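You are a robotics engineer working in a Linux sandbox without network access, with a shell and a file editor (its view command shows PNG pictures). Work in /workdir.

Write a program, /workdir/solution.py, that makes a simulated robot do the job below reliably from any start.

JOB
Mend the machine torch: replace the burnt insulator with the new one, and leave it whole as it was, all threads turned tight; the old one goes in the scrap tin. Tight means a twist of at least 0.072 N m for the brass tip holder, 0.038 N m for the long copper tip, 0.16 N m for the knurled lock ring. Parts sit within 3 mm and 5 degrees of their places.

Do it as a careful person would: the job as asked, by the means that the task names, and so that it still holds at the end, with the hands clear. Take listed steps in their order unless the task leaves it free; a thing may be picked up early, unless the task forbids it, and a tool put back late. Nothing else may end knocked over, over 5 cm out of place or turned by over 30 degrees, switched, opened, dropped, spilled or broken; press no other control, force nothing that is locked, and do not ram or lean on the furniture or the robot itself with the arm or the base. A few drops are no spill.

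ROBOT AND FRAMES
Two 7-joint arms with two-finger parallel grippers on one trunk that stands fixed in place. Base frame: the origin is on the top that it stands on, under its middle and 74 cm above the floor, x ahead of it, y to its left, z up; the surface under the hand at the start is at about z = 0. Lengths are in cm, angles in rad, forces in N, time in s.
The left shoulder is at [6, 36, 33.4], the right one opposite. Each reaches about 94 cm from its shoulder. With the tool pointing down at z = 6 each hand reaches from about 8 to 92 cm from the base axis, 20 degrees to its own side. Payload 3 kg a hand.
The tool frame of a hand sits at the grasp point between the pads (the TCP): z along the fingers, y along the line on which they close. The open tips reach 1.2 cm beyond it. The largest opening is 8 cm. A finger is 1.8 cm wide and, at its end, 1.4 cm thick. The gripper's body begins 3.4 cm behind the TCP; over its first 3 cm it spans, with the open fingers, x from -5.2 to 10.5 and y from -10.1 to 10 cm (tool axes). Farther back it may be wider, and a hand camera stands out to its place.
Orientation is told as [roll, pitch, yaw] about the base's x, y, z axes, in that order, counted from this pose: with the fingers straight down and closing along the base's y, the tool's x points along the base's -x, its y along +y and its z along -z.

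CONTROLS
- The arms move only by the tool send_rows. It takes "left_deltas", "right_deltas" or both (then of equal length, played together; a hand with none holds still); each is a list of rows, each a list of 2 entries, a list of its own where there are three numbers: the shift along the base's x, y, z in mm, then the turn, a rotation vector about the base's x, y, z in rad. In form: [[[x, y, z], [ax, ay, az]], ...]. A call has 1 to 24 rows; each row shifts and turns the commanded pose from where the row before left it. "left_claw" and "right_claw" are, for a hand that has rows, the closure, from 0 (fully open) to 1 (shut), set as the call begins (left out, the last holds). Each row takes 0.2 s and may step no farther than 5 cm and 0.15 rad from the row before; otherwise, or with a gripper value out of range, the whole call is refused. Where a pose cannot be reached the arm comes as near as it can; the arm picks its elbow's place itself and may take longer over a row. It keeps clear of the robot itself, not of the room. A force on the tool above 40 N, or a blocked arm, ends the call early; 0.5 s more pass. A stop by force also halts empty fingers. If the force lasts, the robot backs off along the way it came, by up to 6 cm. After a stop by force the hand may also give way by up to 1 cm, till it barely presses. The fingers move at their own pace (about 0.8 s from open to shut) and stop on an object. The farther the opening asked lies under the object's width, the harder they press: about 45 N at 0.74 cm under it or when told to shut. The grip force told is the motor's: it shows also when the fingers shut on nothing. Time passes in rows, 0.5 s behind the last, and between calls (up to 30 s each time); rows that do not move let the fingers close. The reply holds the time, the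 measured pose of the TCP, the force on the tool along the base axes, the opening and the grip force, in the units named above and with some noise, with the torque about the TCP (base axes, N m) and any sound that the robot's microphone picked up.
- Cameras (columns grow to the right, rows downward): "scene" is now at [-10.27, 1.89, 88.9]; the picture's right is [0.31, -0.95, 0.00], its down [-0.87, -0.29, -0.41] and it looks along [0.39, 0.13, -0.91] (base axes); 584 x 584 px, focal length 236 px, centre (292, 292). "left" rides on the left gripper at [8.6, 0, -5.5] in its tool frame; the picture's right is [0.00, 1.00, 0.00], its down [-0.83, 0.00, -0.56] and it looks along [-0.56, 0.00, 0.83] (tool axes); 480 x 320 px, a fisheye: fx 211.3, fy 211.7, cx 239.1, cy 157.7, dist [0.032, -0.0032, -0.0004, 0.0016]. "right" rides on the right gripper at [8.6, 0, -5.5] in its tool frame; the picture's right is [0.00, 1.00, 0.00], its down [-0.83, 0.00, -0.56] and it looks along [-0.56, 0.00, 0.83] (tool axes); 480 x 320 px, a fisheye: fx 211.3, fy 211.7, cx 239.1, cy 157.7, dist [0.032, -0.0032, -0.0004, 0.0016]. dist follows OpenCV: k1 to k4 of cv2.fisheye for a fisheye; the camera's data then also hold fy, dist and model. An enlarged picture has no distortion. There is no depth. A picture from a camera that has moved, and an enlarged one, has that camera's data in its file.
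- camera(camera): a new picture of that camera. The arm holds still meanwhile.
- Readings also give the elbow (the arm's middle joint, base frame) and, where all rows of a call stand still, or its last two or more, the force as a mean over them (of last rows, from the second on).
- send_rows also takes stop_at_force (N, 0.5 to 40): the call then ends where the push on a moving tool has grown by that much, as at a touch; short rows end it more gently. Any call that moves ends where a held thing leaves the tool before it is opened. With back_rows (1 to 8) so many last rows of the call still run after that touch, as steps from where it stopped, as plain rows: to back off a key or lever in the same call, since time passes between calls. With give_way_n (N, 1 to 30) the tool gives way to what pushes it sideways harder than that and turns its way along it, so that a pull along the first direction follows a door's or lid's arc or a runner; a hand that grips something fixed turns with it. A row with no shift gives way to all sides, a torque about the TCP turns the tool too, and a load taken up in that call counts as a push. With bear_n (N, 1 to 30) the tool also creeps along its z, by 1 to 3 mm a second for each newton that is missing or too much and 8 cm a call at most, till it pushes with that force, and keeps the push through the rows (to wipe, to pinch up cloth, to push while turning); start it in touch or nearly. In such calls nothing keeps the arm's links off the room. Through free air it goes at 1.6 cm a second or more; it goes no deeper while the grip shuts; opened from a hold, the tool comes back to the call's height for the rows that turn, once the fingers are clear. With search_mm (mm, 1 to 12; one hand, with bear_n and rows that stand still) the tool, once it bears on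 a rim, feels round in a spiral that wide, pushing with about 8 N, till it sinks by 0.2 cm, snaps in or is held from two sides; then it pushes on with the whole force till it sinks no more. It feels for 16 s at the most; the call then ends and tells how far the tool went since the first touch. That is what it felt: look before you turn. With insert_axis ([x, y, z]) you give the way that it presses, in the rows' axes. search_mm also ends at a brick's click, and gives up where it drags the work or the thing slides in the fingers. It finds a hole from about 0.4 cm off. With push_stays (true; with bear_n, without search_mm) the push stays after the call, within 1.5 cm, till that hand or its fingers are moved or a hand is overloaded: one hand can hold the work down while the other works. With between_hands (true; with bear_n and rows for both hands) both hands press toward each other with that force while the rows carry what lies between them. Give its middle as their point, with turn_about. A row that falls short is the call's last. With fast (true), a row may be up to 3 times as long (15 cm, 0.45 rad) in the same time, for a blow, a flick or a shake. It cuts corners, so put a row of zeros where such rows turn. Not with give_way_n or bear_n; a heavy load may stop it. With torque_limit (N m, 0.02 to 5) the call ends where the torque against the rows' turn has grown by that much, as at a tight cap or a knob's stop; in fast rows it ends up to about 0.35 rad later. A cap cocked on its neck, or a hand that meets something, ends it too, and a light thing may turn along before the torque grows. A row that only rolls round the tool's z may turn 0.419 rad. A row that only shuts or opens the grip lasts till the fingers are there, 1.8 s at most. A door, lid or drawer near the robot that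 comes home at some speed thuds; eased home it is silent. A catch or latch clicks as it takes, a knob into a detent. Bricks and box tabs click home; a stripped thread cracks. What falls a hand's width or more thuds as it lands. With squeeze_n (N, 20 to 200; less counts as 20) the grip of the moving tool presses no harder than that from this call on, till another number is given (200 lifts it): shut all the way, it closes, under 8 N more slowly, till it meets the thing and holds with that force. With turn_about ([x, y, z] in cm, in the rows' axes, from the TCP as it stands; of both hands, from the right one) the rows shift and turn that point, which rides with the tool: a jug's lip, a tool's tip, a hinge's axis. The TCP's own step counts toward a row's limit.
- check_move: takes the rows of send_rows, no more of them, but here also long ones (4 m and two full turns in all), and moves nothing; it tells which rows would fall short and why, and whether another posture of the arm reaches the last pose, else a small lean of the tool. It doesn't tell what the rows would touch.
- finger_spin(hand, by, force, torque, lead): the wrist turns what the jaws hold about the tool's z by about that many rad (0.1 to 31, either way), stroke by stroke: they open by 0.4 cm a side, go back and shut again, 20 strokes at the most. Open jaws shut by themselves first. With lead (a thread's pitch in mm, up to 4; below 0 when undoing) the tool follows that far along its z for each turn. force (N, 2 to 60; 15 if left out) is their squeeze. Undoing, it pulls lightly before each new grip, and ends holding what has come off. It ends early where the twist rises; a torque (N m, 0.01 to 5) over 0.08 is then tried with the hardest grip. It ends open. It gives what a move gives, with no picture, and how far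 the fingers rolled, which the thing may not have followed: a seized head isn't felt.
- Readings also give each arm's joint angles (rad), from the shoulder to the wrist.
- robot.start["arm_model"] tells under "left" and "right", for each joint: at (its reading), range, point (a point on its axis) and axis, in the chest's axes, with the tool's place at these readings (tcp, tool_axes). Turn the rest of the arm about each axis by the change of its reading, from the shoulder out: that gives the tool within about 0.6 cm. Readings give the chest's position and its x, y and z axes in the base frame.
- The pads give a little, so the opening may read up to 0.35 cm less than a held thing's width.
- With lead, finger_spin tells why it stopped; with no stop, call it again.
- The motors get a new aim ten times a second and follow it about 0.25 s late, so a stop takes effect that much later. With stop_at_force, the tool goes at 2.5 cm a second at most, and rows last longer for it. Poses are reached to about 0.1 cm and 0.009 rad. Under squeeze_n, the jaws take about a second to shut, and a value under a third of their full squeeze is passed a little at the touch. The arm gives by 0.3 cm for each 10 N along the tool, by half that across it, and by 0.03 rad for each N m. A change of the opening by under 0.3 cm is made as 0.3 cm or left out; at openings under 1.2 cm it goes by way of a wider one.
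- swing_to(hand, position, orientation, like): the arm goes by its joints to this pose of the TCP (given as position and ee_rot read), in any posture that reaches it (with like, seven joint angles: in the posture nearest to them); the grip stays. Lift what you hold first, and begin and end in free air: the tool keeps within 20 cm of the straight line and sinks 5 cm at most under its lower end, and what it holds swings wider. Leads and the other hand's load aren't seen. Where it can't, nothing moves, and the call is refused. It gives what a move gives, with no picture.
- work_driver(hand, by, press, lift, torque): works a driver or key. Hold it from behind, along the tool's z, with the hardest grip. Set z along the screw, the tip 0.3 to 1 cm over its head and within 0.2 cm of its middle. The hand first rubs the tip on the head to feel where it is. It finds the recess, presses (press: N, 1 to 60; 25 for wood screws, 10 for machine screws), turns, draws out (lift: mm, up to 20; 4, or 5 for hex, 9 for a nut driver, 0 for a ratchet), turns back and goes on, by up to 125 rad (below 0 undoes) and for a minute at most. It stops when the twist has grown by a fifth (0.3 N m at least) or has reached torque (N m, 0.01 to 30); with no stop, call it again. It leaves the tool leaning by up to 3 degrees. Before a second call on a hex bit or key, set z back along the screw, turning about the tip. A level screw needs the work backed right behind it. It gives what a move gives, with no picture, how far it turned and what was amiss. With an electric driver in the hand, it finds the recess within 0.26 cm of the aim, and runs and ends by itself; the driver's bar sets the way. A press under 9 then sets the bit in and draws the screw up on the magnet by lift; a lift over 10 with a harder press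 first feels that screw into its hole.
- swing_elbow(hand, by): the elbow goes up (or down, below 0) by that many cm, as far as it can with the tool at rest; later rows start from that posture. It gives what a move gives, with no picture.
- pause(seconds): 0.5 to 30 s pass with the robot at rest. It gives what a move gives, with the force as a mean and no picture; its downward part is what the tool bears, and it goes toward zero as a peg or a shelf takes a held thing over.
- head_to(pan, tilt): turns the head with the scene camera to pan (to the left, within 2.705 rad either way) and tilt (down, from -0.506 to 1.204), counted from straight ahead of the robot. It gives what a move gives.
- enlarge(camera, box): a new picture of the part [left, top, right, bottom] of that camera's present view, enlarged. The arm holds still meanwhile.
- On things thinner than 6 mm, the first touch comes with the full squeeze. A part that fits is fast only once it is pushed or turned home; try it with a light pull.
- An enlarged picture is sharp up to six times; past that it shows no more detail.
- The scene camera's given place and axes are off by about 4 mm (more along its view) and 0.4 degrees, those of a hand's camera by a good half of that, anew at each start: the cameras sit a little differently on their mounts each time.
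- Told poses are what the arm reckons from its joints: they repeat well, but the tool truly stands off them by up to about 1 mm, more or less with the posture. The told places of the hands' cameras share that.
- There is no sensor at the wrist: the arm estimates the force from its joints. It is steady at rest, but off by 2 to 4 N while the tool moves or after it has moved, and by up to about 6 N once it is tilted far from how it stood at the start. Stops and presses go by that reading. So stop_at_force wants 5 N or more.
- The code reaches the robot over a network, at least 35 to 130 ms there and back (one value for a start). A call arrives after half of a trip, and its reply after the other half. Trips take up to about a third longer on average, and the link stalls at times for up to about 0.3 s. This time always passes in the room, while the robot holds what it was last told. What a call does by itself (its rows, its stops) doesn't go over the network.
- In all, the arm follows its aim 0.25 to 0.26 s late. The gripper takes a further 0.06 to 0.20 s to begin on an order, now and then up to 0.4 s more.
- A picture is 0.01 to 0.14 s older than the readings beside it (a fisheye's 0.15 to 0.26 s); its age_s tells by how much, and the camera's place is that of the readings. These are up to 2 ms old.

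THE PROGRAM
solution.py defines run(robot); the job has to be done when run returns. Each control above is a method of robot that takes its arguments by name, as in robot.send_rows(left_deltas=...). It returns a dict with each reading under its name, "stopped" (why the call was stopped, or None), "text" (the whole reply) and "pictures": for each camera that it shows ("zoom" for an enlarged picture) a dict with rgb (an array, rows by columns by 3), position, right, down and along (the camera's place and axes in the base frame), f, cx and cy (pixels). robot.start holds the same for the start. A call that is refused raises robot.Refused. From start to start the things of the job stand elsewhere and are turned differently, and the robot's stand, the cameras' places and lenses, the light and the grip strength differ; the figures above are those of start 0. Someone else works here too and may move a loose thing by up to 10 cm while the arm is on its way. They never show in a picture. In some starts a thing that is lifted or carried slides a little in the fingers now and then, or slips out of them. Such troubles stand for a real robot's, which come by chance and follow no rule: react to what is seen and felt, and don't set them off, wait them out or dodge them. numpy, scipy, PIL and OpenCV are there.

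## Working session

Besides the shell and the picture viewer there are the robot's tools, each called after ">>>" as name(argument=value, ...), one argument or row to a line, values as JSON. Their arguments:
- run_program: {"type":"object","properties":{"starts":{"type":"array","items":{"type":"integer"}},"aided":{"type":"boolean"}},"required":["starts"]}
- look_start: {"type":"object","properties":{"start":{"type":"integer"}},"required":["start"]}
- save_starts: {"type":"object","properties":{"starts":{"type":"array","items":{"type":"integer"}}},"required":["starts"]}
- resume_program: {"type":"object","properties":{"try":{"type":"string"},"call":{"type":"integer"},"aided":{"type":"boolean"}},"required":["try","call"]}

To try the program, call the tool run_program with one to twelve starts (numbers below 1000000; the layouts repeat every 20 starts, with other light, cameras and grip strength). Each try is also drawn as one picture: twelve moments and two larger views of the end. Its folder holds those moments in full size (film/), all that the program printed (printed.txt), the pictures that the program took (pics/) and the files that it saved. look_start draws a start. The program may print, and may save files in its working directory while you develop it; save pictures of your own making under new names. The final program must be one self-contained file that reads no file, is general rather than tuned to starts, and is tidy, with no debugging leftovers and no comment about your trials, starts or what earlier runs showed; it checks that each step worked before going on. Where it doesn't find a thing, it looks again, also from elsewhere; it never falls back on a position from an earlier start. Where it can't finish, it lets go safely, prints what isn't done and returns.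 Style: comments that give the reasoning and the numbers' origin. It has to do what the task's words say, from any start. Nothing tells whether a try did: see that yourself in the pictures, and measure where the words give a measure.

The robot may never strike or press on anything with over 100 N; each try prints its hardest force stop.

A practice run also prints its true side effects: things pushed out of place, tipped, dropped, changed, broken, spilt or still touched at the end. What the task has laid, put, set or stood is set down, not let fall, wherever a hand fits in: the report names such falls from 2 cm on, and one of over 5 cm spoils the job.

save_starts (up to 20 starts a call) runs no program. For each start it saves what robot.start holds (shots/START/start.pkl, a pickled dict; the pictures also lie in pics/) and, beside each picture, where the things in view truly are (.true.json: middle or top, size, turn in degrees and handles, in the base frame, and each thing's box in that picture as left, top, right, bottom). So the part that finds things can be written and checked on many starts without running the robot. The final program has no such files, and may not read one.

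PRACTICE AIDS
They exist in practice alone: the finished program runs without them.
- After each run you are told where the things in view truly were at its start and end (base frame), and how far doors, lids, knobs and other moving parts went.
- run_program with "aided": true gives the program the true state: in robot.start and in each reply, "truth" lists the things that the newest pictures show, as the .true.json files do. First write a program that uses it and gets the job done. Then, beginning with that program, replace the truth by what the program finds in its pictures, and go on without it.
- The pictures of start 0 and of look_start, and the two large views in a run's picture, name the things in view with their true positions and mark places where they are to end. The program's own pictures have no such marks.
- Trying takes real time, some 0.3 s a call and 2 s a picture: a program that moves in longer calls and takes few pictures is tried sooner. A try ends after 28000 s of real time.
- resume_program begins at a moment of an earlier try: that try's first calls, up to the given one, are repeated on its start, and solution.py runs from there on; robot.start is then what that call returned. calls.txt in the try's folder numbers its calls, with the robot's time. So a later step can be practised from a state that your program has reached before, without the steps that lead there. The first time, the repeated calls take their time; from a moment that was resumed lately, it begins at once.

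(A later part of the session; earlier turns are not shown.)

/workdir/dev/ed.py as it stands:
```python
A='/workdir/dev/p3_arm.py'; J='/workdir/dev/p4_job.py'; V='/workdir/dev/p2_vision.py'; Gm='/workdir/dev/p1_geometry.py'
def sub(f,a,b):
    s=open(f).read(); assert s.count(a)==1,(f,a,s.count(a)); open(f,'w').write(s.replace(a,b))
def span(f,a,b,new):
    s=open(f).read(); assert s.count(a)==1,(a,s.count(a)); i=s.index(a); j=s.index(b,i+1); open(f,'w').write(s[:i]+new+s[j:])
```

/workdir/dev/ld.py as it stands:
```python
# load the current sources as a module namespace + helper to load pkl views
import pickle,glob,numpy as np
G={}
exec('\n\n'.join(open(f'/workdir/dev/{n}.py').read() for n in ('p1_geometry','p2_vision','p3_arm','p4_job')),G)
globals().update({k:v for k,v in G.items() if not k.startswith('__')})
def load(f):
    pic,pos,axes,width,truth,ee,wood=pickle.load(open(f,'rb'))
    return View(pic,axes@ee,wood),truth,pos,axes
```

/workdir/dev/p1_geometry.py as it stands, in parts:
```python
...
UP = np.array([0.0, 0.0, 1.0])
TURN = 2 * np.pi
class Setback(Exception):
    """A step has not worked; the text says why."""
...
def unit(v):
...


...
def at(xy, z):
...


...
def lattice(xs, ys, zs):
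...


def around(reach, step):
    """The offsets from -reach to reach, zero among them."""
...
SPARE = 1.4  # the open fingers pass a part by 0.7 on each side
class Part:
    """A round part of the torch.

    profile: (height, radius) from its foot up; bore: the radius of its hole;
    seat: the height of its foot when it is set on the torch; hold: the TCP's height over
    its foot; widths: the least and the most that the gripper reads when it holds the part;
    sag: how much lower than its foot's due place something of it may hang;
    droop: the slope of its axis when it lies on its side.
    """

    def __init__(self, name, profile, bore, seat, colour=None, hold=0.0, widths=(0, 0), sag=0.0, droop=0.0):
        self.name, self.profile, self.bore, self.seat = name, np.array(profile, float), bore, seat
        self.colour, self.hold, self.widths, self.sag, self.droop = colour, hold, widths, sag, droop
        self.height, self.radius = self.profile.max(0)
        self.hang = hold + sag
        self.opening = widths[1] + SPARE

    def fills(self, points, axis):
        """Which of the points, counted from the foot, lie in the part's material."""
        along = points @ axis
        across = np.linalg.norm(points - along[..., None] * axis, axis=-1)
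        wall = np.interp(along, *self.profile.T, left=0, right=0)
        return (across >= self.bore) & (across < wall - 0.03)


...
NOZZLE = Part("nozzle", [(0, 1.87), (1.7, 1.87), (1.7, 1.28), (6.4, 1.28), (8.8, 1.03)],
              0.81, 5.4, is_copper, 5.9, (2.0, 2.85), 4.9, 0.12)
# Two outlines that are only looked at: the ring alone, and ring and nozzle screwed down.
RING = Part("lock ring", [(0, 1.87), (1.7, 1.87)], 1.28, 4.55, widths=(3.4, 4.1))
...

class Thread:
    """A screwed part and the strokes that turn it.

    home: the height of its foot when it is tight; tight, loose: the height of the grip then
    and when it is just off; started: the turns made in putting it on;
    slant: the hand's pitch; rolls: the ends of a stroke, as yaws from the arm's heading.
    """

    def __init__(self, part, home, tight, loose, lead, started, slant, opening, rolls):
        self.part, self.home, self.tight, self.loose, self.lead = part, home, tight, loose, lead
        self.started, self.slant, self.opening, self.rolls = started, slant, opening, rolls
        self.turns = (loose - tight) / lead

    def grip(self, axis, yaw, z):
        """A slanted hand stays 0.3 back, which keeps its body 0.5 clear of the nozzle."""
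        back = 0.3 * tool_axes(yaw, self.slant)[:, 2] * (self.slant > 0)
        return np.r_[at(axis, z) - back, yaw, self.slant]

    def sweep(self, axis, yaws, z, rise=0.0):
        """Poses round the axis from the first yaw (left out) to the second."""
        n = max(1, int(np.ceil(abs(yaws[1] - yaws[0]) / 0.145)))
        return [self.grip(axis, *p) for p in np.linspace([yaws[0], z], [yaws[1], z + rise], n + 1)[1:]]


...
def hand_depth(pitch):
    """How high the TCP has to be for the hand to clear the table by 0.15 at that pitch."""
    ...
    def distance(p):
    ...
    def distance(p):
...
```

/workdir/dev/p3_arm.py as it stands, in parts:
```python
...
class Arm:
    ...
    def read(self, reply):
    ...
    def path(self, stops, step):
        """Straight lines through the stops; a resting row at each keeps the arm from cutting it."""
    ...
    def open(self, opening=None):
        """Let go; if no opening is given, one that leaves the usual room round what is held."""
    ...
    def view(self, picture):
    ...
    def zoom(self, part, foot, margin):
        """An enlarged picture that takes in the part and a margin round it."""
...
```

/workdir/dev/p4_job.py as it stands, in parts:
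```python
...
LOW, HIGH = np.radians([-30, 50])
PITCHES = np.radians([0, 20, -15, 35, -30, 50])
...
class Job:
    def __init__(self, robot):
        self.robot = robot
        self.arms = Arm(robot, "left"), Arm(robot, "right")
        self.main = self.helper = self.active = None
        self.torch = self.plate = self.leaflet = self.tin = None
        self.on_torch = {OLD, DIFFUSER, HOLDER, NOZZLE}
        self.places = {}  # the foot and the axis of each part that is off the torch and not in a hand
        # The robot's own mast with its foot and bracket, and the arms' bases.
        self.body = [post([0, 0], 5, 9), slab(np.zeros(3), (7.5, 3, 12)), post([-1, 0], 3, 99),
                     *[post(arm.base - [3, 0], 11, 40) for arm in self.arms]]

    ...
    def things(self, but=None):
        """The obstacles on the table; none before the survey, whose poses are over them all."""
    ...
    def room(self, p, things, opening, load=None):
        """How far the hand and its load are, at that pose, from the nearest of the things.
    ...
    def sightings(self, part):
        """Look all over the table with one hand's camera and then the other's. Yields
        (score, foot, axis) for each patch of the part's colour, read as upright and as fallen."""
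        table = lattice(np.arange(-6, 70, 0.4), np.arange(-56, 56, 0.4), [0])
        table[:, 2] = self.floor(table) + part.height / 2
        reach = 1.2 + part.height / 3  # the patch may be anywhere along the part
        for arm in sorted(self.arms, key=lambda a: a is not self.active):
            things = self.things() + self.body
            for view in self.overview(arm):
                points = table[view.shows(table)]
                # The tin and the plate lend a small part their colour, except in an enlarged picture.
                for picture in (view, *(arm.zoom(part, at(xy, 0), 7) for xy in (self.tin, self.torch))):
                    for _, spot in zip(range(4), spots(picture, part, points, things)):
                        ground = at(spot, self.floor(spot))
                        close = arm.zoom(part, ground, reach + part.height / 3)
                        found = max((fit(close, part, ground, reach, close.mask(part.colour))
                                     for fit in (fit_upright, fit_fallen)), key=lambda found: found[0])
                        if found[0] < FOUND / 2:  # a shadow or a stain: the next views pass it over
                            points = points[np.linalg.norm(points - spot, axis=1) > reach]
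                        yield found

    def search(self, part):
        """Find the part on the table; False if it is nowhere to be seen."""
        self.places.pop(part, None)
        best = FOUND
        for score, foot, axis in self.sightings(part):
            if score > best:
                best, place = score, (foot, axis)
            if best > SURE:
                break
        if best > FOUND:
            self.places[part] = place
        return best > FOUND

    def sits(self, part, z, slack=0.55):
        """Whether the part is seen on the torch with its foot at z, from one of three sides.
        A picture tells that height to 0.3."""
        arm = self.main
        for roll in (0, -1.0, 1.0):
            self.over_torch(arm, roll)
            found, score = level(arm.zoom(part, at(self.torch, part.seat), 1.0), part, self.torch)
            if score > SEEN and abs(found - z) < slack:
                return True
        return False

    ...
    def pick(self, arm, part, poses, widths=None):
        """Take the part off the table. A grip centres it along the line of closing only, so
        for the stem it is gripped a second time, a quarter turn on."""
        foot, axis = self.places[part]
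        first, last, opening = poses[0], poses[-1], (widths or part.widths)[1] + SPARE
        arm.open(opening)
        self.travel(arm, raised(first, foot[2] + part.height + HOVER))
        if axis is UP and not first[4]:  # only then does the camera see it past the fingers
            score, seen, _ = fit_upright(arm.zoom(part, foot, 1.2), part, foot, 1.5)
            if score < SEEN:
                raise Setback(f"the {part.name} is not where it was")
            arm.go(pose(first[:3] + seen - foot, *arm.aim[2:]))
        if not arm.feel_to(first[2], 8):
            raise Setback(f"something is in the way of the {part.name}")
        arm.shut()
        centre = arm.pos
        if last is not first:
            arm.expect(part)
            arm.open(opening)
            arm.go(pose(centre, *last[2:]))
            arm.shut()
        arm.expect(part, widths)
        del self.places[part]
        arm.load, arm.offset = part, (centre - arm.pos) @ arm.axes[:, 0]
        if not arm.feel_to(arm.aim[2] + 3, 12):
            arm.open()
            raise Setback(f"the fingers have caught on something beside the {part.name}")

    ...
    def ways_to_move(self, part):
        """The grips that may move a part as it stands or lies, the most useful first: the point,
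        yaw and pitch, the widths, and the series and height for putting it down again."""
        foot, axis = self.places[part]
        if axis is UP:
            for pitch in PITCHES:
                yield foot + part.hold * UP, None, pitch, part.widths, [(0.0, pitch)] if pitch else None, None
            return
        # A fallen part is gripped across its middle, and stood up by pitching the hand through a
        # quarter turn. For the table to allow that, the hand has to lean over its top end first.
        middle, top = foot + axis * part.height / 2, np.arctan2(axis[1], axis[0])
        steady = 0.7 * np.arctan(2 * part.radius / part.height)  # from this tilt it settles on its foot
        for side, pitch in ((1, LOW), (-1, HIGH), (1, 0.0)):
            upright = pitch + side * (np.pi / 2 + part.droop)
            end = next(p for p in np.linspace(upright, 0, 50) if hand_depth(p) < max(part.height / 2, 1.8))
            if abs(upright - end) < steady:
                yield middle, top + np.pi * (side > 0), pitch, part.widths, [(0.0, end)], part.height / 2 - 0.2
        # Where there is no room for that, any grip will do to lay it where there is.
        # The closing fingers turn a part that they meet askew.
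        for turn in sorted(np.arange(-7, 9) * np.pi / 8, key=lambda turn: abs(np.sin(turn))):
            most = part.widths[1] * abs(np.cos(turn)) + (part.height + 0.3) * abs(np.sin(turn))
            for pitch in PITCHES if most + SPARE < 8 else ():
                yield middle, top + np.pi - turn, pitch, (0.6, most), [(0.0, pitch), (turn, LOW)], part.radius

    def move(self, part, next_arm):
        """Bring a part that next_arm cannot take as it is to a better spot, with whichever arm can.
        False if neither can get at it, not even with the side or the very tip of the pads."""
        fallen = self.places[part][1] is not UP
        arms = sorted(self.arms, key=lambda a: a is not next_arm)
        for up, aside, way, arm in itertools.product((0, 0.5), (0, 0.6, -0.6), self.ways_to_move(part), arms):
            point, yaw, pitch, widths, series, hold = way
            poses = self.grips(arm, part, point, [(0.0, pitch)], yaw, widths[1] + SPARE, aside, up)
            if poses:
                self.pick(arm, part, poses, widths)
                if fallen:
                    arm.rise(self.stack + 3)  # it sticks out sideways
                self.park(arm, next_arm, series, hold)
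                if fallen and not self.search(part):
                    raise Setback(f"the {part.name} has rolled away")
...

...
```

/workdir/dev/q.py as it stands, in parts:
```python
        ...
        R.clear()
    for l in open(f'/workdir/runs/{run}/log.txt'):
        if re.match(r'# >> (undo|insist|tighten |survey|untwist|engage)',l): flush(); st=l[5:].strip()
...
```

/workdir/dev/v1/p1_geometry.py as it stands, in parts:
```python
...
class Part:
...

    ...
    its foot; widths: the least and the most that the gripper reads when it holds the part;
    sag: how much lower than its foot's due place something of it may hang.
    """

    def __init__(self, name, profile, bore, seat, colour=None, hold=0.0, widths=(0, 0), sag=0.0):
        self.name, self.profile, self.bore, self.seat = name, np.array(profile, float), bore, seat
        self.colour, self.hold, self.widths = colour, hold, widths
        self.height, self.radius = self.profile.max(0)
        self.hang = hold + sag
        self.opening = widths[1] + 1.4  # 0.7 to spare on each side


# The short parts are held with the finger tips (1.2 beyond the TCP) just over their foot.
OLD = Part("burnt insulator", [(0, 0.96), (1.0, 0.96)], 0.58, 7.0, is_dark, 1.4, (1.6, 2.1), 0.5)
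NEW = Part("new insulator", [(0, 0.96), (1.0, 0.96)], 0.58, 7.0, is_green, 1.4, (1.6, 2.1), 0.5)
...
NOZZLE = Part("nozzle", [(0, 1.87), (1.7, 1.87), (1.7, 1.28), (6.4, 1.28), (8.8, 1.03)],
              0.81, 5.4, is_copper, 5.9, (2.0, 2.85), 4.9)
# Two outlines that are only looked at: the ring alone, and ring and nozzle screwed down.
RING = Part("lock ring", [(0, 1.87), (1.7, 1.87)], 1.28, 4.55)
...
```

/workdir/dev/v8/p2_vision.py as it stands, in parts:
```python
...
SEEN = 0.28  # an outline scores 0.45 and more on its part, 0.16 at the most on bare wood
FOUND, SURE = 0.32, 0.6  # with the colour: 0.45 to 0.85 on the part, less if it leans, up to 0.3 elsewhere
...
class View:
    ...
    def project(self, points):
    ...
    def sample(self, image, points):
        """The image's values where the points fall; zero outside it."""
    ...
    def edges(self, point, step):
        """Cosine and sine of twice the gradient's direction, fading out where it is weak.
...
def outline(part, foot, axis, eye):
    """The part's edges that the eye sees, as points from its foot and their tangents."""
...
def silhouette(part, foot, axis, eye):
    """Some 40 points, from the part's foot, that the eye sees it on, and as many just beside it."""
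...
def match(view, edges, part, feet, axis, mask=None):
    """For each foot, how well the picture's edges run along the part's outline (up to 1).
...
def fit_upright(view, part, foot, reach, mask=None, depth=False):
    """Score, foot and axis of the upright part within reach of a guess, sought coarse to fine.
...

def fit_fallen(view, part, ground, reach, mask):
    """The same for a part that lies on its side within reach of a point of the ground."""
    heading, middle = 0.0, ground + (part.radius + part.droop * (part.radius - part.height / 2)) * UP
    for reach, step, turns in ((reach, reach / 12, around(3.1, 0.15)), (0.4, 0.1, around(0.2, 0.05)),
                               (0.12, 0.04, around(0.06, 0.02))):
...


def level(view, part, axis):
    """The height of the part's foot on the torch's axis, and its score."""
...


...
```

View /tmp/a.png

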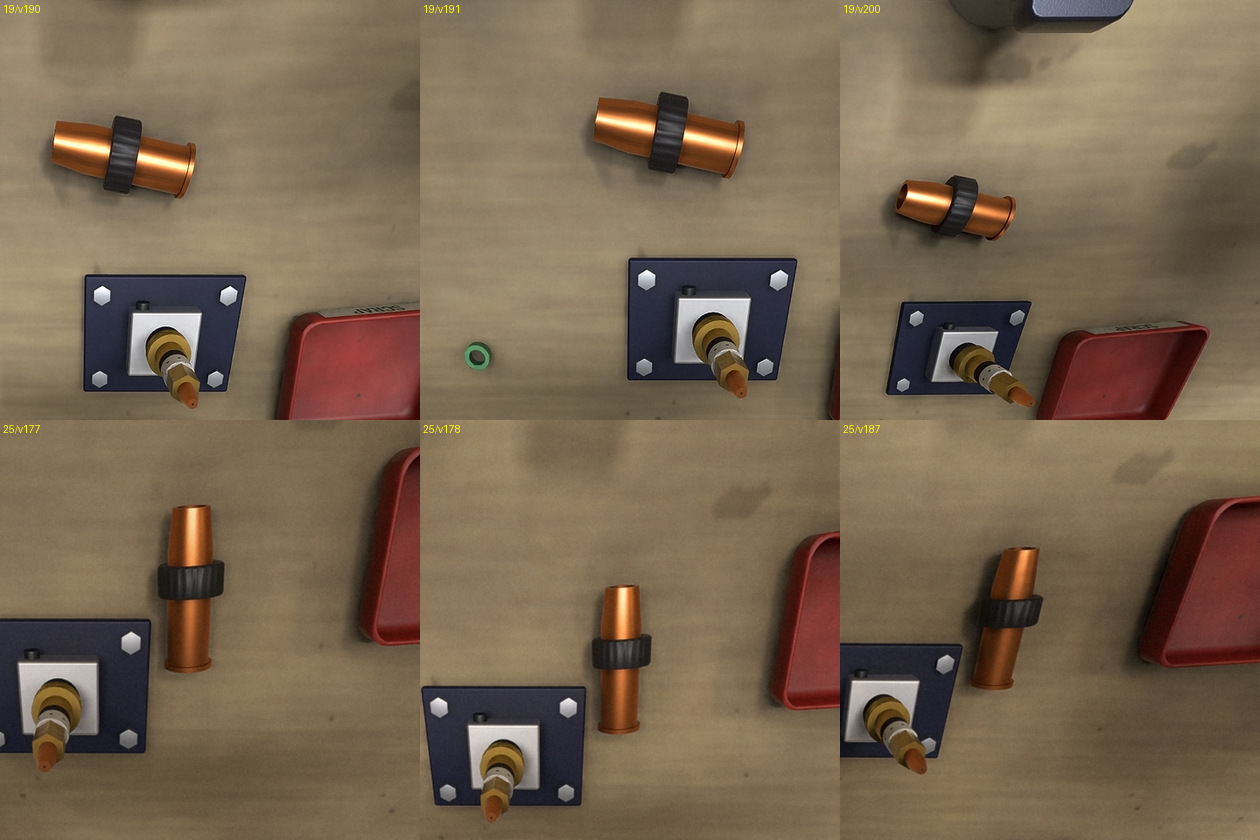

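```bash
cd /workdir && mkdir -p dev/v9 && cp dev/p[1-4]*.py dev/v9/ && python - <<'E'
import sys; sys.path.insert(0,'dev')
from ed import *
sub(Gm,'''    sag: how much lower than its foot's due place something of it may hang;
    droop: the slope of its axis when it lies on its side.
    """

    def __init__(self, name, profile, bore, seat, colour=None, hold=0.0, widths=(0, 0), sag=0.0, droop=0.0):
        self.name, self.profile, self.bore, self.seat = name, np.array(profile, float), bore, seat
        self.colour, self.hold, self.widths, self.sag, self.droop = colour, hold, widths, sag, droop
        self.height, self.radius = self.profile.max(0)
        self.hang = hold + sag
        self.opening = widths[1] + SPARE
''','''    sag: how much lower than its foot's due place something of it may hang.
    When it has fallen over, it has one of its shapes. Of those, droop is the slope of the axis,
    and waist is how far from the foot the fingers take it.
    """

    def __init__(self, name, profile, bore, seat, colour=None, hold=0.0, widths=(0, 0), sag=0.0):
        self.name, self.profile, self.bore, self.seat = name, np.array(profile, float), bore, seat
        self.colour, self.hold, self.widths, self.sag = colour, hold, widths, sag
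        self.height, self.radius = self.profile.max(0)
        self.hang = hold + sag
        self.opening = widths[1] + SPARE
        self.shapes, self.droop, self.waist = [self], 0.0, self.height / 2
''')
sub(Gm,'''              0.81, 5.4, is_copper, 5.9, (2.0, 2.85), 4.9, 0.12)
''','''              0.81, 5.4, is_copper, 5.9, (2.0, 2.85), 4.9)
''')
sub(Gm,'''

class Thread:''','''

def fallen_nozzle(slide):
    """The nozzle on its side, the ring so far along it. It rests on the ring and on its heavier end.
    The fingers keep 0.5 off the ring, and between it and the open end as long as there is room."""
    flange = [(0, 1.48), (0.3, 1.48), (0.3, 1.28), (slide, 1.28)] if slide else []
    shape = Part("nozzle", [*flange, *NOZZLE.profile[:3] + [slide, 0], *NOZZLE.profile[3:]], NOZZLE.bore, 0)
    shape.droop = 0.12 if slide < 3 else -0.05
    shape.waist = max(shape.waist, slide + 3.1) if slide < 4 else slide - 1.4
    return shape


NOZZLE.shapes = [fallen_nozzle(slide) for slide in (0, 1.2, 2.3, 3.5, 4.6)]


class Thread:''')
sub(V,'''    heading, middle = 0.0, ground + (part.radius + part.droop * (part.radius - part.height / 2)) * UP
''','''    heading, middle = 0.0, ground + np.max((part.profile - [part.height / 2, 0]) @ [part.droop, 1]) * UP
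''')
sub(V,'''def level(view, part, axis):''','''def fit_anyhow(view, part, ground, reach):
    """The best fit of the part by outline and colour, upright or fallen: score, foot, axis and shape."""
    mask = view.mask(part.colour)
    fits = [(*fit_fallen(view, shape, ground, reach, mask), shape) for shape in part.shapes]
    return max((*fit_upright(view, part, ground, reach, mask), part), *fits, key=lambda fit: fit[0])


def level(view, part, axis):''')
sub(J,'''                        close = arm.zoom(part, ground, reach + part.height / 3)
                        found = max((fit(close, part, ground, reach, close.mask(part.colour))
                                     for fit in (fit_upright, fit_fallen)), key=lambda found: found[0])
''','''                        found = fit_anyhow(arm.zoom(part, ground, reach + part.height / 3), part, ground, reach)
''')
sub(J,'''Yields
        (score, foot, axis) for each patch of the part's colour, read as upright and as fallen."""''','''Yields
        the best fit for each patch of the part's colour."""''')
span(J,'        best = FOUND\n','    def sits(','''        best = FOUND
        for score, foot, axis, shape in self.sightings(part):
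            if score > best:
                best, place, self.shapes[part] = score, (foot, axis), shape
            if best > SURE:
                break
        if best > FOUND:
            self.places[part] = place
        return best > FOUND

''')
sub(J,'''        # The robot's own mast''','''        self.shapes = {}  # the shape that a part had when it was last sought
        # The robot's own mast''')
span(J,'        # A fallen part is gripped across its middle','    def move(','''        # A fallen part is gripped across its waist, and stood up by pitching the hand through a
        # quarter turn. For the table to allow that, the hand has to lean over its top end first.
        shape = self.shapes[part]
        waist, top = foot + axis * shape.waist, np.arctan2(axis[1], axis[0])
        steady = 0.7 * np.arctan(2 * part.radius / part.height)  # from this tilt it settles on its foot
        for side, pitch in ((1, LOW), (-1, HIGH), (1, 0.0)):
            upright = pitch + side * (np.pi / 2 + shape.droop)
            end = next(p for p in np.linspace(upright, 0, 50) if hand_depth(p) < max(shape.waist, 1.8))
            if abs(upright - end) < steady:
                yield waist, top + np.pi * (side > 0), pitch, part.widths, [(0.0, end)], shape.waist - 0.2
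        # Where there is no room for that, any grip will do to lay it where there is.
        # The closing fingers turn a part that they meet askew.
        for turn in sorted(np.arange(-7, 9) * np.pi / 8, key=lambda turn: abs(np.sin(turn))):
            most = part.widths[1] * abs(np.cos(turn)) + (part.height + 0.3) * abs(np.sin(turn))
            for pitch in PITCHES if most + SPARE < 8 else ():
                yield waist, top + np.pi - turn, pitch, (0.6, most), [(0.0, pitch), (turn, LOW)], part.radius

''')
sub(J,'''            if score < SEEN:
                raise Setback(f"the {part.name} is not where it was")''','''            # The outline of a neighbour fits too, if the part itself has been taken away.
            if score < SEEN or any(distance(seen + 0.3 * UP) < 0 for distance in self.things(but=part)):
                raise Setback(f"the {part.name} is not where it was")''')
E
cat > /tmp/nz.py <<'E'
import sys,re,glob,time; sys.path.insert(0,'/workdir/dev')
from ld import *
for run in sorted(glob.glob('/workdir/runs/04[2-9]*')+glob.glob('/workdir/runs/038*')):
    L=open(run+'/log.txt').read().split('\n'); n=None; seen={}
    for l in L:
        m=re.match(r'(\d+) enlarg',l)
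        if m: n=int(m[1])
        m=re.match(r'# fit_upright nozzle \[([^]]*)\] 4.13',l)
        if m:
            v,truth,pos,axes=load(f'{run}/v{n:03d}.pkl'); g=np.array(m[1].split(','),float)
            t=np.array(truth['noz']['centre']); r=np.array(truth['ring']['centre']); key=tuple(t.round(0))
            if np.linalg.norm(t[:2]-g[:2])>4.5 or seen.get(key,0)>=2: continue
            seen[key]=seen.get(key,0)+1
            t0=time.time(); s,foot,ax,sh=fit_anyhow(v,NOZZLE,g,4.13)
            mid=foot+ax*4.4; c=(r-foot)@ax
            print(run[-11:],n,f'{s:.2f} tilt',truth['noz']['tilt'],'err',(mid-t).round(1),f'ring c {c:.1f} waist {sh.waist:.1f} droop {-ax[2]:.2f} {time.time()-t0:.0f}s')
E
python /tmp/nz.py
```

```text
Still running in the background as job /tmp/bash_jobs.1000/31dfd9b345ce (pid 11465).
```

```bash
cat /tmp/bash_jobs.1000/31dfd9b345ce/stdout | tail -40; cat /tmp/bash_jobs.1000/31dfd9b345ce/stderr | tail -5; ps aux | grep nz.py | head -2
```

```text
038_start53 801 0.33 tilt 95 err [ 0.2 -0.6  0.1] ring c 0.8 waist 4.4 droop 0.12 10s
038_start53 889 0.29 tilt 95 err [0.8 0.5 0.2] ring c 1.0 waist 4.4 droop 0.12 10s
038_start53 890 0.28 tilt 95 err [0.8 0.4 0.2] ring c 1.0 waist 4.4 droop 0.12 10s
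038_start53 972 0.84 tilt 0 err [0.1 0.  0. ] ring c 0.9 waist 4.4 droop -1.00 10s
038_start54 546 0.35 tilt 95 err [ 0.9 -0.5  0.1] ring c 1.1 waist 4.4 droop 0.12 9s
038_start54 547 0.35 tilt 95 err [ 1.  -0.5  0.1] ring c 1.2 waist 4.4 droop 0.12 10s
038_start54 640 0.34 tilt 97 err [-0.  -0.1  0.3] ring c 1.7 waist 5.4 droop 0.12 10s
038_start54 641 0.36 tilt 97 err [ 0.  -0.1  0.3] ring c 1.7 waist 5.4 droop 0.12 10s
038_start54 747 0.38 tilt 97 err [0.3 0.4 0.1] ring c 2.4 waist 4.4 droop 0.12 10s
038_start54 748 0.40 tilt 97 err [0.4 0.4 0.1] ring c 2.4 waist 4.4 droop 0.12 10s
038_start54 937 0.83 tilt 0 err [0.2 0.1 0. ] ring c 0.9 waist 4.4 droop -1.00 10s
038_start57 149 0.78 tilt 0 err [ 0.1 -0.   0. ] ring c 0.9 waist 4.4 droop -1.00 10s
042_start14 152 0.41 tilt 0 err [-0.1  0.1  0. ] ring c 0.9 waist 4.4 droop -1.00 10s
042_start14 153 0.42 tilt 0 err [-0.1  0.1  0. ] ring c 0.9 waist 4.4 droop -1.00 10s
042_start18 188 0.85 tilt 0 err [0.2 0.1 0. ] ring c 0.9 waist 4.4 droop -1.00 10s
042_start19 190 0.49 tilt 87 err [ 0.2 -0.4  0.2] ring c 4.2 waist 6.6 droop -0.05 10s
042_start19 191 0.51 tilt 87 err [ 0.2 -0.3  0.2] ring c 4.2 waist 6.6 droop -0.05 9s
042_start22 175 0.85 tilt 0 err [0.2 0.1 0. ] ring c 0.9 waist 4.4 droop -1.00 10s
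042_start22 546 0.30 tilt 92 err [0.2 0.3 0.3] ring c 59.5 waist 4.4 droop 0.12 10s
042_start22 555 0.26 tilt 92 err [0.1 0.1 0.3] ring c 59.9 waist 4.4 droop 0.12 10s
042_start22 646 0.28 tilt 92 err [0.2 0.1 0.3] ring c 53.3 waist 4.4 droop 0.12 10s
042_start22 647 0.27 tilt 92 err [0.2 0.1 0.3] ring c 53.3 waist 4.4 droop 0.12 10s
042_start22 738 0.41 tilt 0 err [0.4 0.  0. ] ring c -72.1 waist 4.4 droop -1.00 10s
042_start22 739 0.42 tilt 0 err [ 0.4 -0.1  0. ] ring c -72.1 waist 4.4 droop -1.00 10s
042_start25 177 0.21 tilt 87 err [-0.2 -0.1  0.2] ring c 3.9 waist 6.6 droop -0.05 10s
042_start25 178 0.32 tilt 87 err [ 0.4 -0.   0.2] ring c 5.5 waist 3.2 droop -0.05 10s
042_start26 269 0.32 tilt 97 err [-0.3 -0.8 -0. ] ring c 5.4 waist 3.2 droop -0.05 10s
042_start26 270 0.42 tilt 97 err [-0.3 -0.   1. ] ring c 4.0 waist 6.6 droop -0.05 10s
042_start26 1078 0.36 tilt 97 err [-0.5 -0.4  0.1] ring c 4.3 waist 6.6 droop -0.05 10s
042_start26 1079 0.37 tilt 97 err [-0.4 -0.5  0.1] ring c 4.3 waist 6.6 droop -0.05 10s
042_start26 1348 0.37 tilt 86 err [-0.1 -0.4  0.2] ring c 4.4 waist 6.6 droop -0.05 10s
042_start26 1349 0.36 tilt 86 err [-0.1 -0.4  0.2] ring c 4.4 waist 6.6 droop -0.05 10s
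042_start33 158 0.50 tilt 96 err [-0.   0.1  0.1] ring c 1.2 waist 4.4 droop 0.12 10s
042_start33 159 0.49 tilt 96 err [0.  0.1 0.1] ring c 1.2 waist 4.4 droop 0.12 10s
042_start33 516 0.42 tilt 96 err [-0.  -0.   0.1] ring c 1.2 waist 4.4 droop 0.12 9s
042_start33 517 0.41 tilt 96 err [ 0.  -0.   0.1] ring c 1.3 waist 4.4 droop 0.12 10s
042_start33 562 0.85 tilt 0 err [ 0.1 -0.1  0. ] ring c 0.9 waist 4.4 droop -1.00 10s
/042_start4 153 0.79 tilt 0 err [0.  0.3 0. ] ring c 0.9 waist 4.4 droop -1.00 10s
/042_start8 167 0.21 tilt 0 err [ 0.  -0.2  0. ] ring c 0.9 waist 4.4 droop -1.00 9s
/042_start8 175 0.43 tilt 0 err [ 0.2 -0.   0. ] ring c 0.9 waist 4.4 droop -1.00 10s
agent    11497  0.0  0.0   4320  2640 ?        S    20:58   0:00 grep nz.py
```

```bash
cd /workdir && cat > /tmp/ov.py <<'E'
import sys,re,glob,time; sys.path.insert(0,'/workdir/dev')
from ld import *
from PIL import Image, ImageDraw
cases=[('042_start19',190),('042_start25',177),('042_start26',270),('038_start53',889),('038_start54',546),('042_start33',158)]
W=Image.new('RGB',(1290,860))
for k,(run,n) in enumerate(cases):
    L=open(f'/workdir/runs/{run}/log.txt').read().split('\n')
    i=next(i for i,l in enumerate(L) if l.startswith(f'{n} enlarg'))
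    g=np.array(re.search(r'\[([^]]*)\]',L[i+1])[1].split(','),float)
    v,truth,pos,axes=load(f'/workdir/runs/{run}/v{n:03d}.pkl')
    s,foot,ax,sh=fit_anyhow(v,NOZZLE,g,4.13)
    pts,_=outline(sh,foot,ax,v.eye); uv=v.project(foot+pts); c=v.project(foot+ax*4.4); h=int(7*v.focal[0]/np.linalg.norm(foot-v.eye))
    im=Image.fromarray(v.rgb).crop((int(c[0])-h,int(c[1])-h,int(c[0])+h,int(c[1])+h)).resize((430,430),Image.LANCZOS); d=ImageDraw.Draw(im)
    for p in (uv-c.astype(int)+h+.5)*215/h: d.ellipse([p[0]-1,p[1]-1,p[0]+1,p[1]+1],fill=(0,255,255))
    mask=v.mask(NOZZLE.colour); on,be=(v.sample(mask,foot+p).mean() for p in silhouette(sh,foot,ax,v.eye))
    d.text((3,3),f'{run} {n} s={s:.2f} plain={match(v,v.edges(foot,.04),sh,foot[None],ax)[0]:.2f} on={on:.2f} be={be:.2f}',fill=(255,255,0)); W.paste(im,(k%3*430,k//3*430))
W.save('/tmp/a.png')
E
python /tmp/ov.py
```

```text
(no output)
```

View /tmp/a.png

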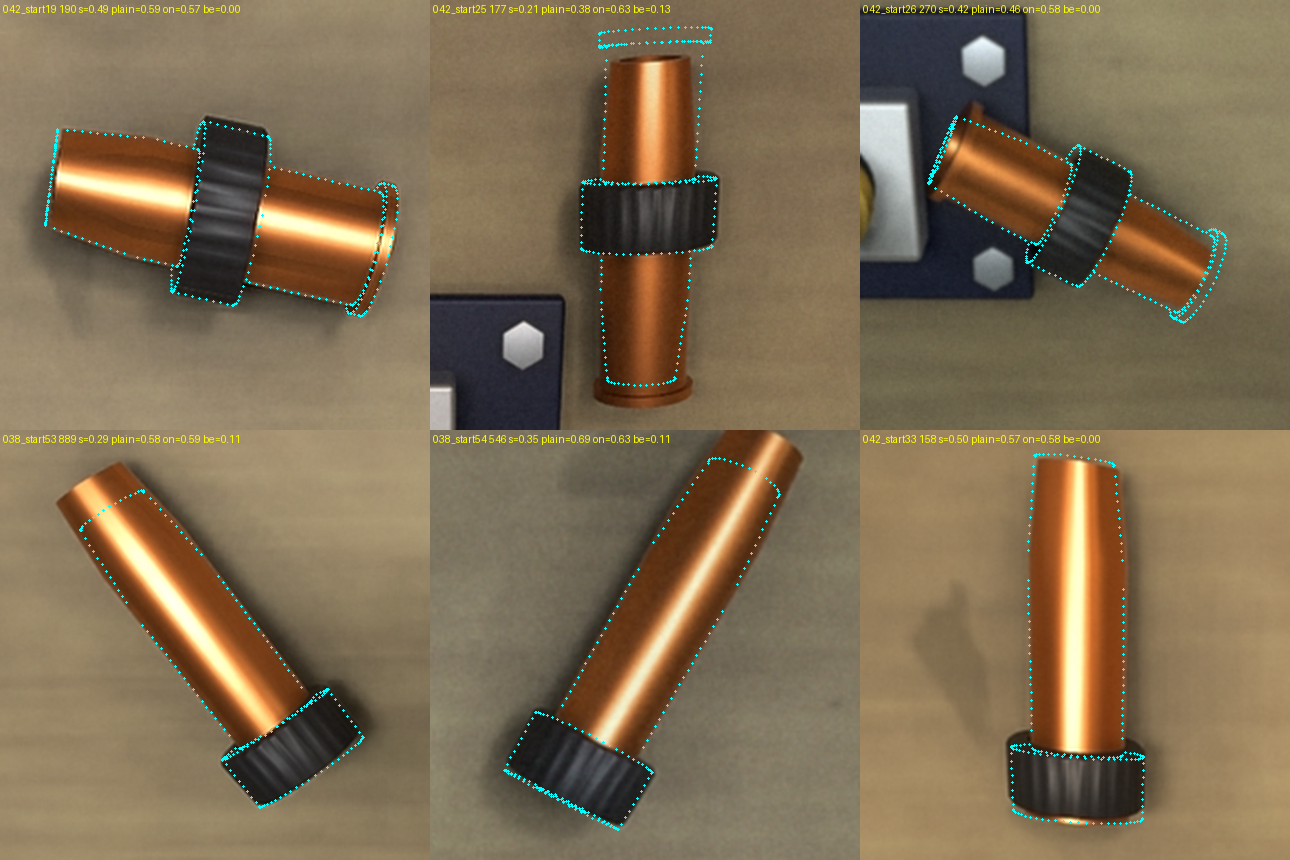

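```bash
cd /workdir && python - <<'E'
import sys; sys.path.insert(0,'dev')
from ed import *
span(Gm,'def fallen_nozzle(slide):','class Thread:','''def fallen_nozzle(slide):
    """The nozzle on its side, the ring so far along it. It rests on the ring and on its heavier end.
    The fingers keep 0.5 off the ring, and between it and the open end as long as there is room."""
    wall = [(0, 1.48), (0.3, 1.48), (0.3, 1.28), *NOZZLE.profile[3:]]
    low, high = ((h, np.interp(h, *np.transpose(wall))) for h in (slide, slide + RING.height))
    profile = [p for p in [*wall, low] if 0 <= p[0] <= slide] + [*RING.profile + [slide, 0]]
    shape = Part("nozzle", profile + [p for p in [high, *wall] if p[0] >= high[0]], NOZZLE.bore, 0)
    shape.droop = 0.12 if slide < 3.2 else -0.05
    shape.waist = max(shape.waist, slide + 3.1) if slide < 4 else min(shape.waist, slide - 1.4)
    return shape


NOZZLE.shapes = [fallen_nozzle(slide) for slide in np.arange(-0.9, 7, 0.75)]


''')
span(V,'def fit_fallen(','def level(','''def fit_fallen(view, part, ground, reach, mask, heading):
    """The same for a part that lies on its side within reach of a point of the ground,
    and points within a sixth of a turn of that heading."""
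    middle = ground + np.max((part.profile - [part.height / 2, 0]) @ [part.droop, 1]) * UP
    for reach, step, turns in ((reach, reach / 12, around(1.05, 0.15)), (0.4, 0.1, around(0.15, 0.05)),
                               (0.12, 0.04, around(0.04, 0.02))):
        edges, middles = view.edges(middle, step), middle + lattice(around(reach, step), around(reach, step), [0])
        axes = [unit(np.array([np.cos(h), np.sin(h), -part.droop])) for h in heading + turns]
        scores = np.array([match(view, edges, part, middles - a * part.height / 2, a, mask) for a in axes])
        k, n = np.unravel_index(scores.argmax(), scores.shape)
        heading, middle = heading + turns[k], middles[n]
    return scores.max(), middle - axes[k] * part.height / 2, axes[k]


def fit_anyhow(view, part, ground, reach):
    """The best fit by outline and colour, upright or fallen: score, foot, axis and shape.
    Only a fine fit tells one end from the other, so opposite headings are sought apart."""
    mask = view.mask(part.colour)
    fits = [(*fit_upright(view, part, ground, reach, mask), part)]
    if fits[0][0] < SURE:
        fits += [(*fit_fallen(view, shape, ground, reach, mask, heading), shape)
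                 for shape in part.shapes for heading in np.arange(3) * TURN / 3]
    return max(fits, key=lambda fit: fit[0])


''')
sub(J,'''                        found = fit_anyhow(arm.zoom(part, ground, reach + part.height / 3), part, ground, reach)
                        if found[0] < FOUND / 2:  # a shadow or a stain: the next views pass it over
                            points = points[np.linalg.norm(points - spot, axis=1) > reach]
                        yield found
''','''                        yield fit_anyhow(arm.zoom(part, ground, reach + part.height / 3), part, ground, reach)
                        points = points[np.linalg.norm(points - spot, axis=1) > reach]
''')
E
sed -i 's/for run in sorted(.*/for run in ["\/workdir\/runs\/"+r for r in sys.argv[1:]]:/; s/seen.get(key,0)>=2/seen.get(key,0)>=2 or truth["noz"]["tilt"]<10/' /tmp/nz.py
export OMP_NUM_THREADS=1 OPENBLAS_NUM_THREADS=1; (timeout 560 python -u /tmp/nz.py 042_start19 042_start25 042_start26 042_start33 > /tmp/o1 2>&1 & timeout 560 python -u /tmp/nz.py 038_start53 038_start54 > /tmp/o2 2>&1; wait); cat /tmp/o1 /tmp/o2
```

```text
042_start19 190 0.58 tilt 87 err [ 0.1 -0.3  0.2] ring c 4.2 waist 6.7 droop -0.05 25s
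042_start19 191 0.59 tilt 87 err [ 0.2 -0.3  0.2] ring c 4.2 waist 6.7 droop -0.05 27s
042_start25 177 0.60 tilt 87 err [ 0.4 -0.   0.2] ring c 5.5 waist 2.9 droop -0.05 27s
042_start25 178 0.60 tilt 87 err [ 0.4 -0.1  0.2] ring c 5.5 waist 2.9 droop -0.05 26s
042_start26 269 0.37 tilt 97 err [-0.2 -0.5 -0. ] ring c 5.1 waist 2.9 droop -0.05 25s
042_start26 270 0.39 tilt 97 err [-0.3  0.1  1. ] ring c 4.0 waist 6.7 droop -0.05 23s
042_start26 1078 0.34 tilt 97 err [-0.2 -0.2  0.1] ring c 4.0 waist 6.0 droop 0.12 24s
042_start26 1079 0.34 tilt 97 err [-0.1 -0.   0.1] ring c 5.0 waist 2.9 droop -0.05 23s
042_start26 1348 0.39 tilt 86 err [-0.1 -0.5  0.2] ring c 4.5 waist 6.7 droop -0.05 24s
042_start26 1349 0.37 tilt 86 err [-0.1 -0.5  0.2] ring c 4.5 waist 6.7 droop -0.05 25s
042_start33 158 0.32 tilt 96 err [-0.   0.1  0.1] ring c 1.1 waist 4.4 droop 0.12 24s
042_start33 159 0.33 tilt 96 err [-0.3  0.1  0.1] ring c 0.9 waist 4.4 droop 0.12 24s
042_start33 516 0.33 tilt 96 err [0.2 0.  0.1] ring c 1.4 waist 4.4 droop 0.12 26s
042_start33 517 0.32 tilt 96 err [0.2 0.  0.1] ring c 1.4 waist 4.4 droop 0.12 27s
038_start53 153 0.44 tilt 96 err [ 0.1 -0.1  0.1] ring c 1.4 waist 4.4 droop 0.12 26s
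038_start53 154 0.42 tilt 96 err [ 0.1 -0.1  0.1] ring c 1.5 waist 4.4 droop 0.12 25s
038_start53 620 0.54 tilt 96 err [0.  0.2 0.1] ring c 1.0 waist 4.4 droop 0.12 26s
038_start53 621 0.54 tilt 96 err [0.  0.2 0.1] ring c 1.0 waist 4.4 droop 0.12 26s
038_start53 690 0.62 tilt 96 err [0.1 0.1 0.1] ring c 0.9 waist 4.4 droop 0.12 25s
038_start53 691 0.62 tilt 96 err [0.1 0.2 0.1] ring c 0.9 waist 4.4 droop 0.12 24s
038_start53 800 0.63 tilt 95 err [-0.1  0.3  0.1] ring c -0.1 waist 4.4 droop 0.12 24s
038_start53 801 0.62 tilt 95 err [-0.   0.3  0.1] ring c -0.1 waist 4.4 droop 0.12 23s
038_start53 889 0.66 tilt 95 err [-0.   0.1  0.2] ring c 0.1 waist 4.4 droop 0.12 22s
038_start53 890 0.66 tilt 95 err [0.  0.1 0.2] ring c 0.2 waist 4.4 droop 0.12 25s
038_start54 546 0.72 tilt 95 err [ 0.1 -0.1  0.1] ring c 0.2 waist 4.4 droop 0.12 24s
038_start54 547 0.73 tilt 95 err [ 0.1 -0.1  0.1] ring c 0.3 waist 4.4 droop 0.12 24s
038_start54 640 0.51 tilt 97 err [ 0.  -0.1  0.1] ring c 1.7 waist 4.4 droop 0.12 28s
038_start54 641 0.51 tilt 97 err [ 0.  -0.1  0.1] ring c 1.7 waist 4.4 droop 0.12 28s
038_start54 747 0.37 tilt 97 err [ 0.1  0.  -0. ] ring c 2.0 waist 4.4 droop 0.12 27s
038_start54 748 0.38 tilt 97 err [ 0.1  0.1 -0. ] ring c 2.0 waist 4.4 droop 0.12 26s
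```

```bash
cd /workdir && python - <<'E'
import sys; sys.path.insert(0,'dev')
from ed import *
sub(Gm,'''    When it has fallen over, it has one of its shapes. Of those, droop is the slope of the axis,
    and waist is how far from the foot the fingers take it.
''','''    When it has fallen over it has one of its shapes, which all share the outline bare. Of a shape,
    droop is the slope of the axis and waist is how far from the foot the fingers take it.
''')
sub(Gm,'''        self.shapes, self.droop, self.waist = [self], 0.0, self.height / 2
''','''        self.bare, self.shapes, self.droop, self.waist = self, [self], 0.0, self.height / 2
''')
span(Gm,'def fallen_nozzle(slide):','class Thread:','''def fallen_nozzle(slide):
    """The nozzle on its side, the ring so far along it. It rests on the ring and on its heavier end.
    The fingers keep 0.5 off the ring, and between it and the open end as long as there is room."""
    wall = NOZZLE.bare.profile
    low, high = ((h, np.interp(h, *wall.T)) for h in (slide, slide + RING.height))
    profile = [p for p in [*wall, low] if 0 <= p[0] <= slide] + [*RING.profile + [slide, 0]]
    shape = Part("nozzle", profile + [p for p in [high, *wall] if p[0] >= high[0]], NOZZLE.bore, 0)
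    shape.droop = 0.12 if slide < 3.2 else -0.05
    shape.waist = max(shape.waist, slide + 3.1) if slide < 3.7 else min(shape.waist, slide - 1.4)
    return shape


NOZZLE.bare = Part("nozzle", [(0, 1.48), (0.3, 1.48), (0.3, 1.28), *NOZZLE.profile[3:]], NOZZLE.bore, 0)
NOZZLE.shapes = [fallen_nozzle(slide) for slide in np.arange(-0.85, 7, 0.25)]


''')
span(V,'def fit_fallen(','def level(','''def fit_fallen(view, part, ground, reach, mask, heading):
    """Score, foot, axis and shape of the part, if it lies on its side within reach of a point
    of the ground and points within a sixth of a turn of that heading."""
    shape, middle = part.bare, ground
    for reach, step, turns, shapes in ((reach, reach / 12, around(1.05, 0.15), None), (0.4, 0.1, around(0.15, 0.05), None),
                                       (1.0, 0.1, around(0.05, 0.05), part.shapes), (0.12, 0.04, around(0.04, 0.02), None)):
        edges, fits = view.edges(middle, step), []
        for shape, h in itertools.product(shapes or [shape], heading + turns):
            axis = unit(np.array([np.cos(h), np.sin(h), -shape.droop]))
            z = ground[2] + np.max((shape.profile - [shape.height / 2, 0]) @ [shape.droop, 1])
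            middles = at(middle, z) + lattice(around(reach, step), around(reach, step), [0])
            scores = match(view, edges, shape, middles - axis * shape.height / 2, axis, mask)
            fits.append((scores.max(), middles[scores.argmax()], h, axis, shape))
        score, middle, heading, axis, shape = max(fits, key=lambda fit: fit[0])
    return score, middle - axis * shape.height / 2, axis, shape


def fit_anyhow(view, part, ground, reach):
    """The best fit by outline and colour, upright or fallen: score, foot, axis and shape.
    Only a fine fit tells one end from the other, so opposite headings are sought apart."""
    mask = view.mask(part.colour)
    fits = [(*fit_upright(view, part, ground, reach, mask), part)]
    if fits[0][0] < SURE:
        fits += [fit_fallen(view, part, ground, reach, mask, heading) for heading in np.arange(3) * TURN / 3]
    return max(fits, key=lambda fit: fit[0])


''')
E
export OMP_NUM_THREADS=1 OPENBLAS_NUM_THREADS=1; (timeout 560 python -u /tmp/nz.py 042_start19 042_start25 042_start26 042_start33 > /tmp/o1 2>&1 & timeout 560 python -u /tmp/nz.py 038_start53 038_start54 > /tmp/o2 2>&1; wait); cat /tmp/o1 /tmp/o2
```

```text
042_start19 190 0.39 tilt 87 err [ 0.2 -0.5  0.2] ring c 4.8 waist 2.5 droop -0.05 11s
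042_start19 191 0.58 tilt 87 err [ 0.2 -0.3  0.2] ring c 4.2 waist 6.8 droop -0.05 10s
042_start25 177 0.53 tilt 87 err [ 0.4 -0.   0.2] ring c 5.5 waist 3.0 droop -0.05 11s
042_start25 178 0.55 tilt 87 err [ 0.4 -0.1  0.2] ring c 5.5 waist 3.0 droop -0.05 11s
042_start26 269 0.49 tilt 97 err [ 0.1 -0.1 -0. ] ring c 4.7 waist 2.5 droop -0.05 10s
042_start26 270 0.45 tilt 97 err [-0.4 -0.2  1. ] ring c 4.9 waist 2.5 droop -0.05 11s
042_start26 1078 0.42 tilt 97 err [-0.1 -0.   0.1] ring c 3.7 waist 5.8 droop 0.12 11s
042_start26 1079 0.40 tilt 97 err [-0.1 -0.   0.1] ring c 3.8 waist 5.8 droop 0.12 11s
042_start26 1348 0.34 tilt 86 err [-0.1 -0.5  0.2] ring c 4.5 waist 6.8 droop -0.05 11s
042_start26 1349 0.35 tilt 86 err [-0.1 -0.4  0.2] ring c 4.4 waist 6.5 droop -0.05 11s
042_start33 158 0.60 tilt 96 err [0.  0.1 0.1] ring c 1.2 waist 4.4 droop 0.12 11s
042_start33 159 0.60 tilt 96 err [0.1 0.1 0.1] ring c 1.2 waist 4.4 droop 0.12 11s
042_start33 516 0.56 tilt 96 err [ 0.  -0.   0.1] ring c 1.3 waist 4.4 droop 0.12 12s
042_start33 517 0.55 tilt 96 err [0.  0.  0.1] ring c 1.3 waist 4.4 droop 0.12 11s
038_start53 153 0.67 tilt 96 err [ 0.2 -0.1  0.1] ring c 1.4 waist 4.4 droop 0.12 11s
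038_start53 154 0.66 tilt 96 err [ 0.2 -0.2  0.1] ring c 1.5 waist 4.4 droop 0.12 11s
038_start53 620 0.65 tilt 96 err [ 0.1 -0.1  0.1] ring c 1.2 waist 4.4 droop 0.12 11s
038_start53 621 0.65 tilt 96 err [ 0.1 -0.1  0.1] ring c 1.2 waist 4.4 droop 0.12 10s
038_start53 690 0.58 tilt 96 err [0.1 0.2 0.1] ring c 0.9 waist 4.4 droop 0.12 11s
038_start53 691 0.58 tilt 96 err [0.1 0.1 0.1] ring c 0.9 waist 4.4 droop 0.12 11s
038_start53 800 0.78 tilt 95 err [ 0.1 -0.1  0.1] ring c 0.4 waist 4.4 droop 0.12 11s
038_start53 801 0.78 tilt 95 err [ 0.1 -0.1  0.1] ring c 0.4 waist 4.4 droop 0.12 11s
038_start53 889 0.65 tilt 95 err [0.  0.1 0.2] ring c 0.2 waist 4.4 droop 0.12 11s
038_start53 890 0.64 tilt 95 err [0.  0.1 0.2] ring c 0.2 waist 4.4 droop 0.12 11s
038_start54 546 0.71 tilt 95 err [ 0.1 -0.1  0.1] ring c 0.3 waist 4.4 droop 0.12 11s
038_start54 547 0.72 tilt 95 err [ 0.1 -0.1  0.1] ring c 0.3 waist 4.4 droop 0.12 11s
038_start54 640 0.51 tilt 97 err [ 0.  -0.1  0.1] ring c 1.7 waist 4.4 droop 0.12 12s
038_start54 641 0.43 tilt 97 err [-0.1 -0.1  0.3] ring c 7.0 waist 4.4 droop -0.05 12s
038_start54 747 0.39 tilt 97 err [ 0.1  0.1 -0. ] ring c 2.0 waist 4.4 droop 0.12 11s
038_start54 748 0.40 tilt 97 err [ 0.1  0.1 -0. ] ring c 2.0 waist 4.4 droop 0.12 10s
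```

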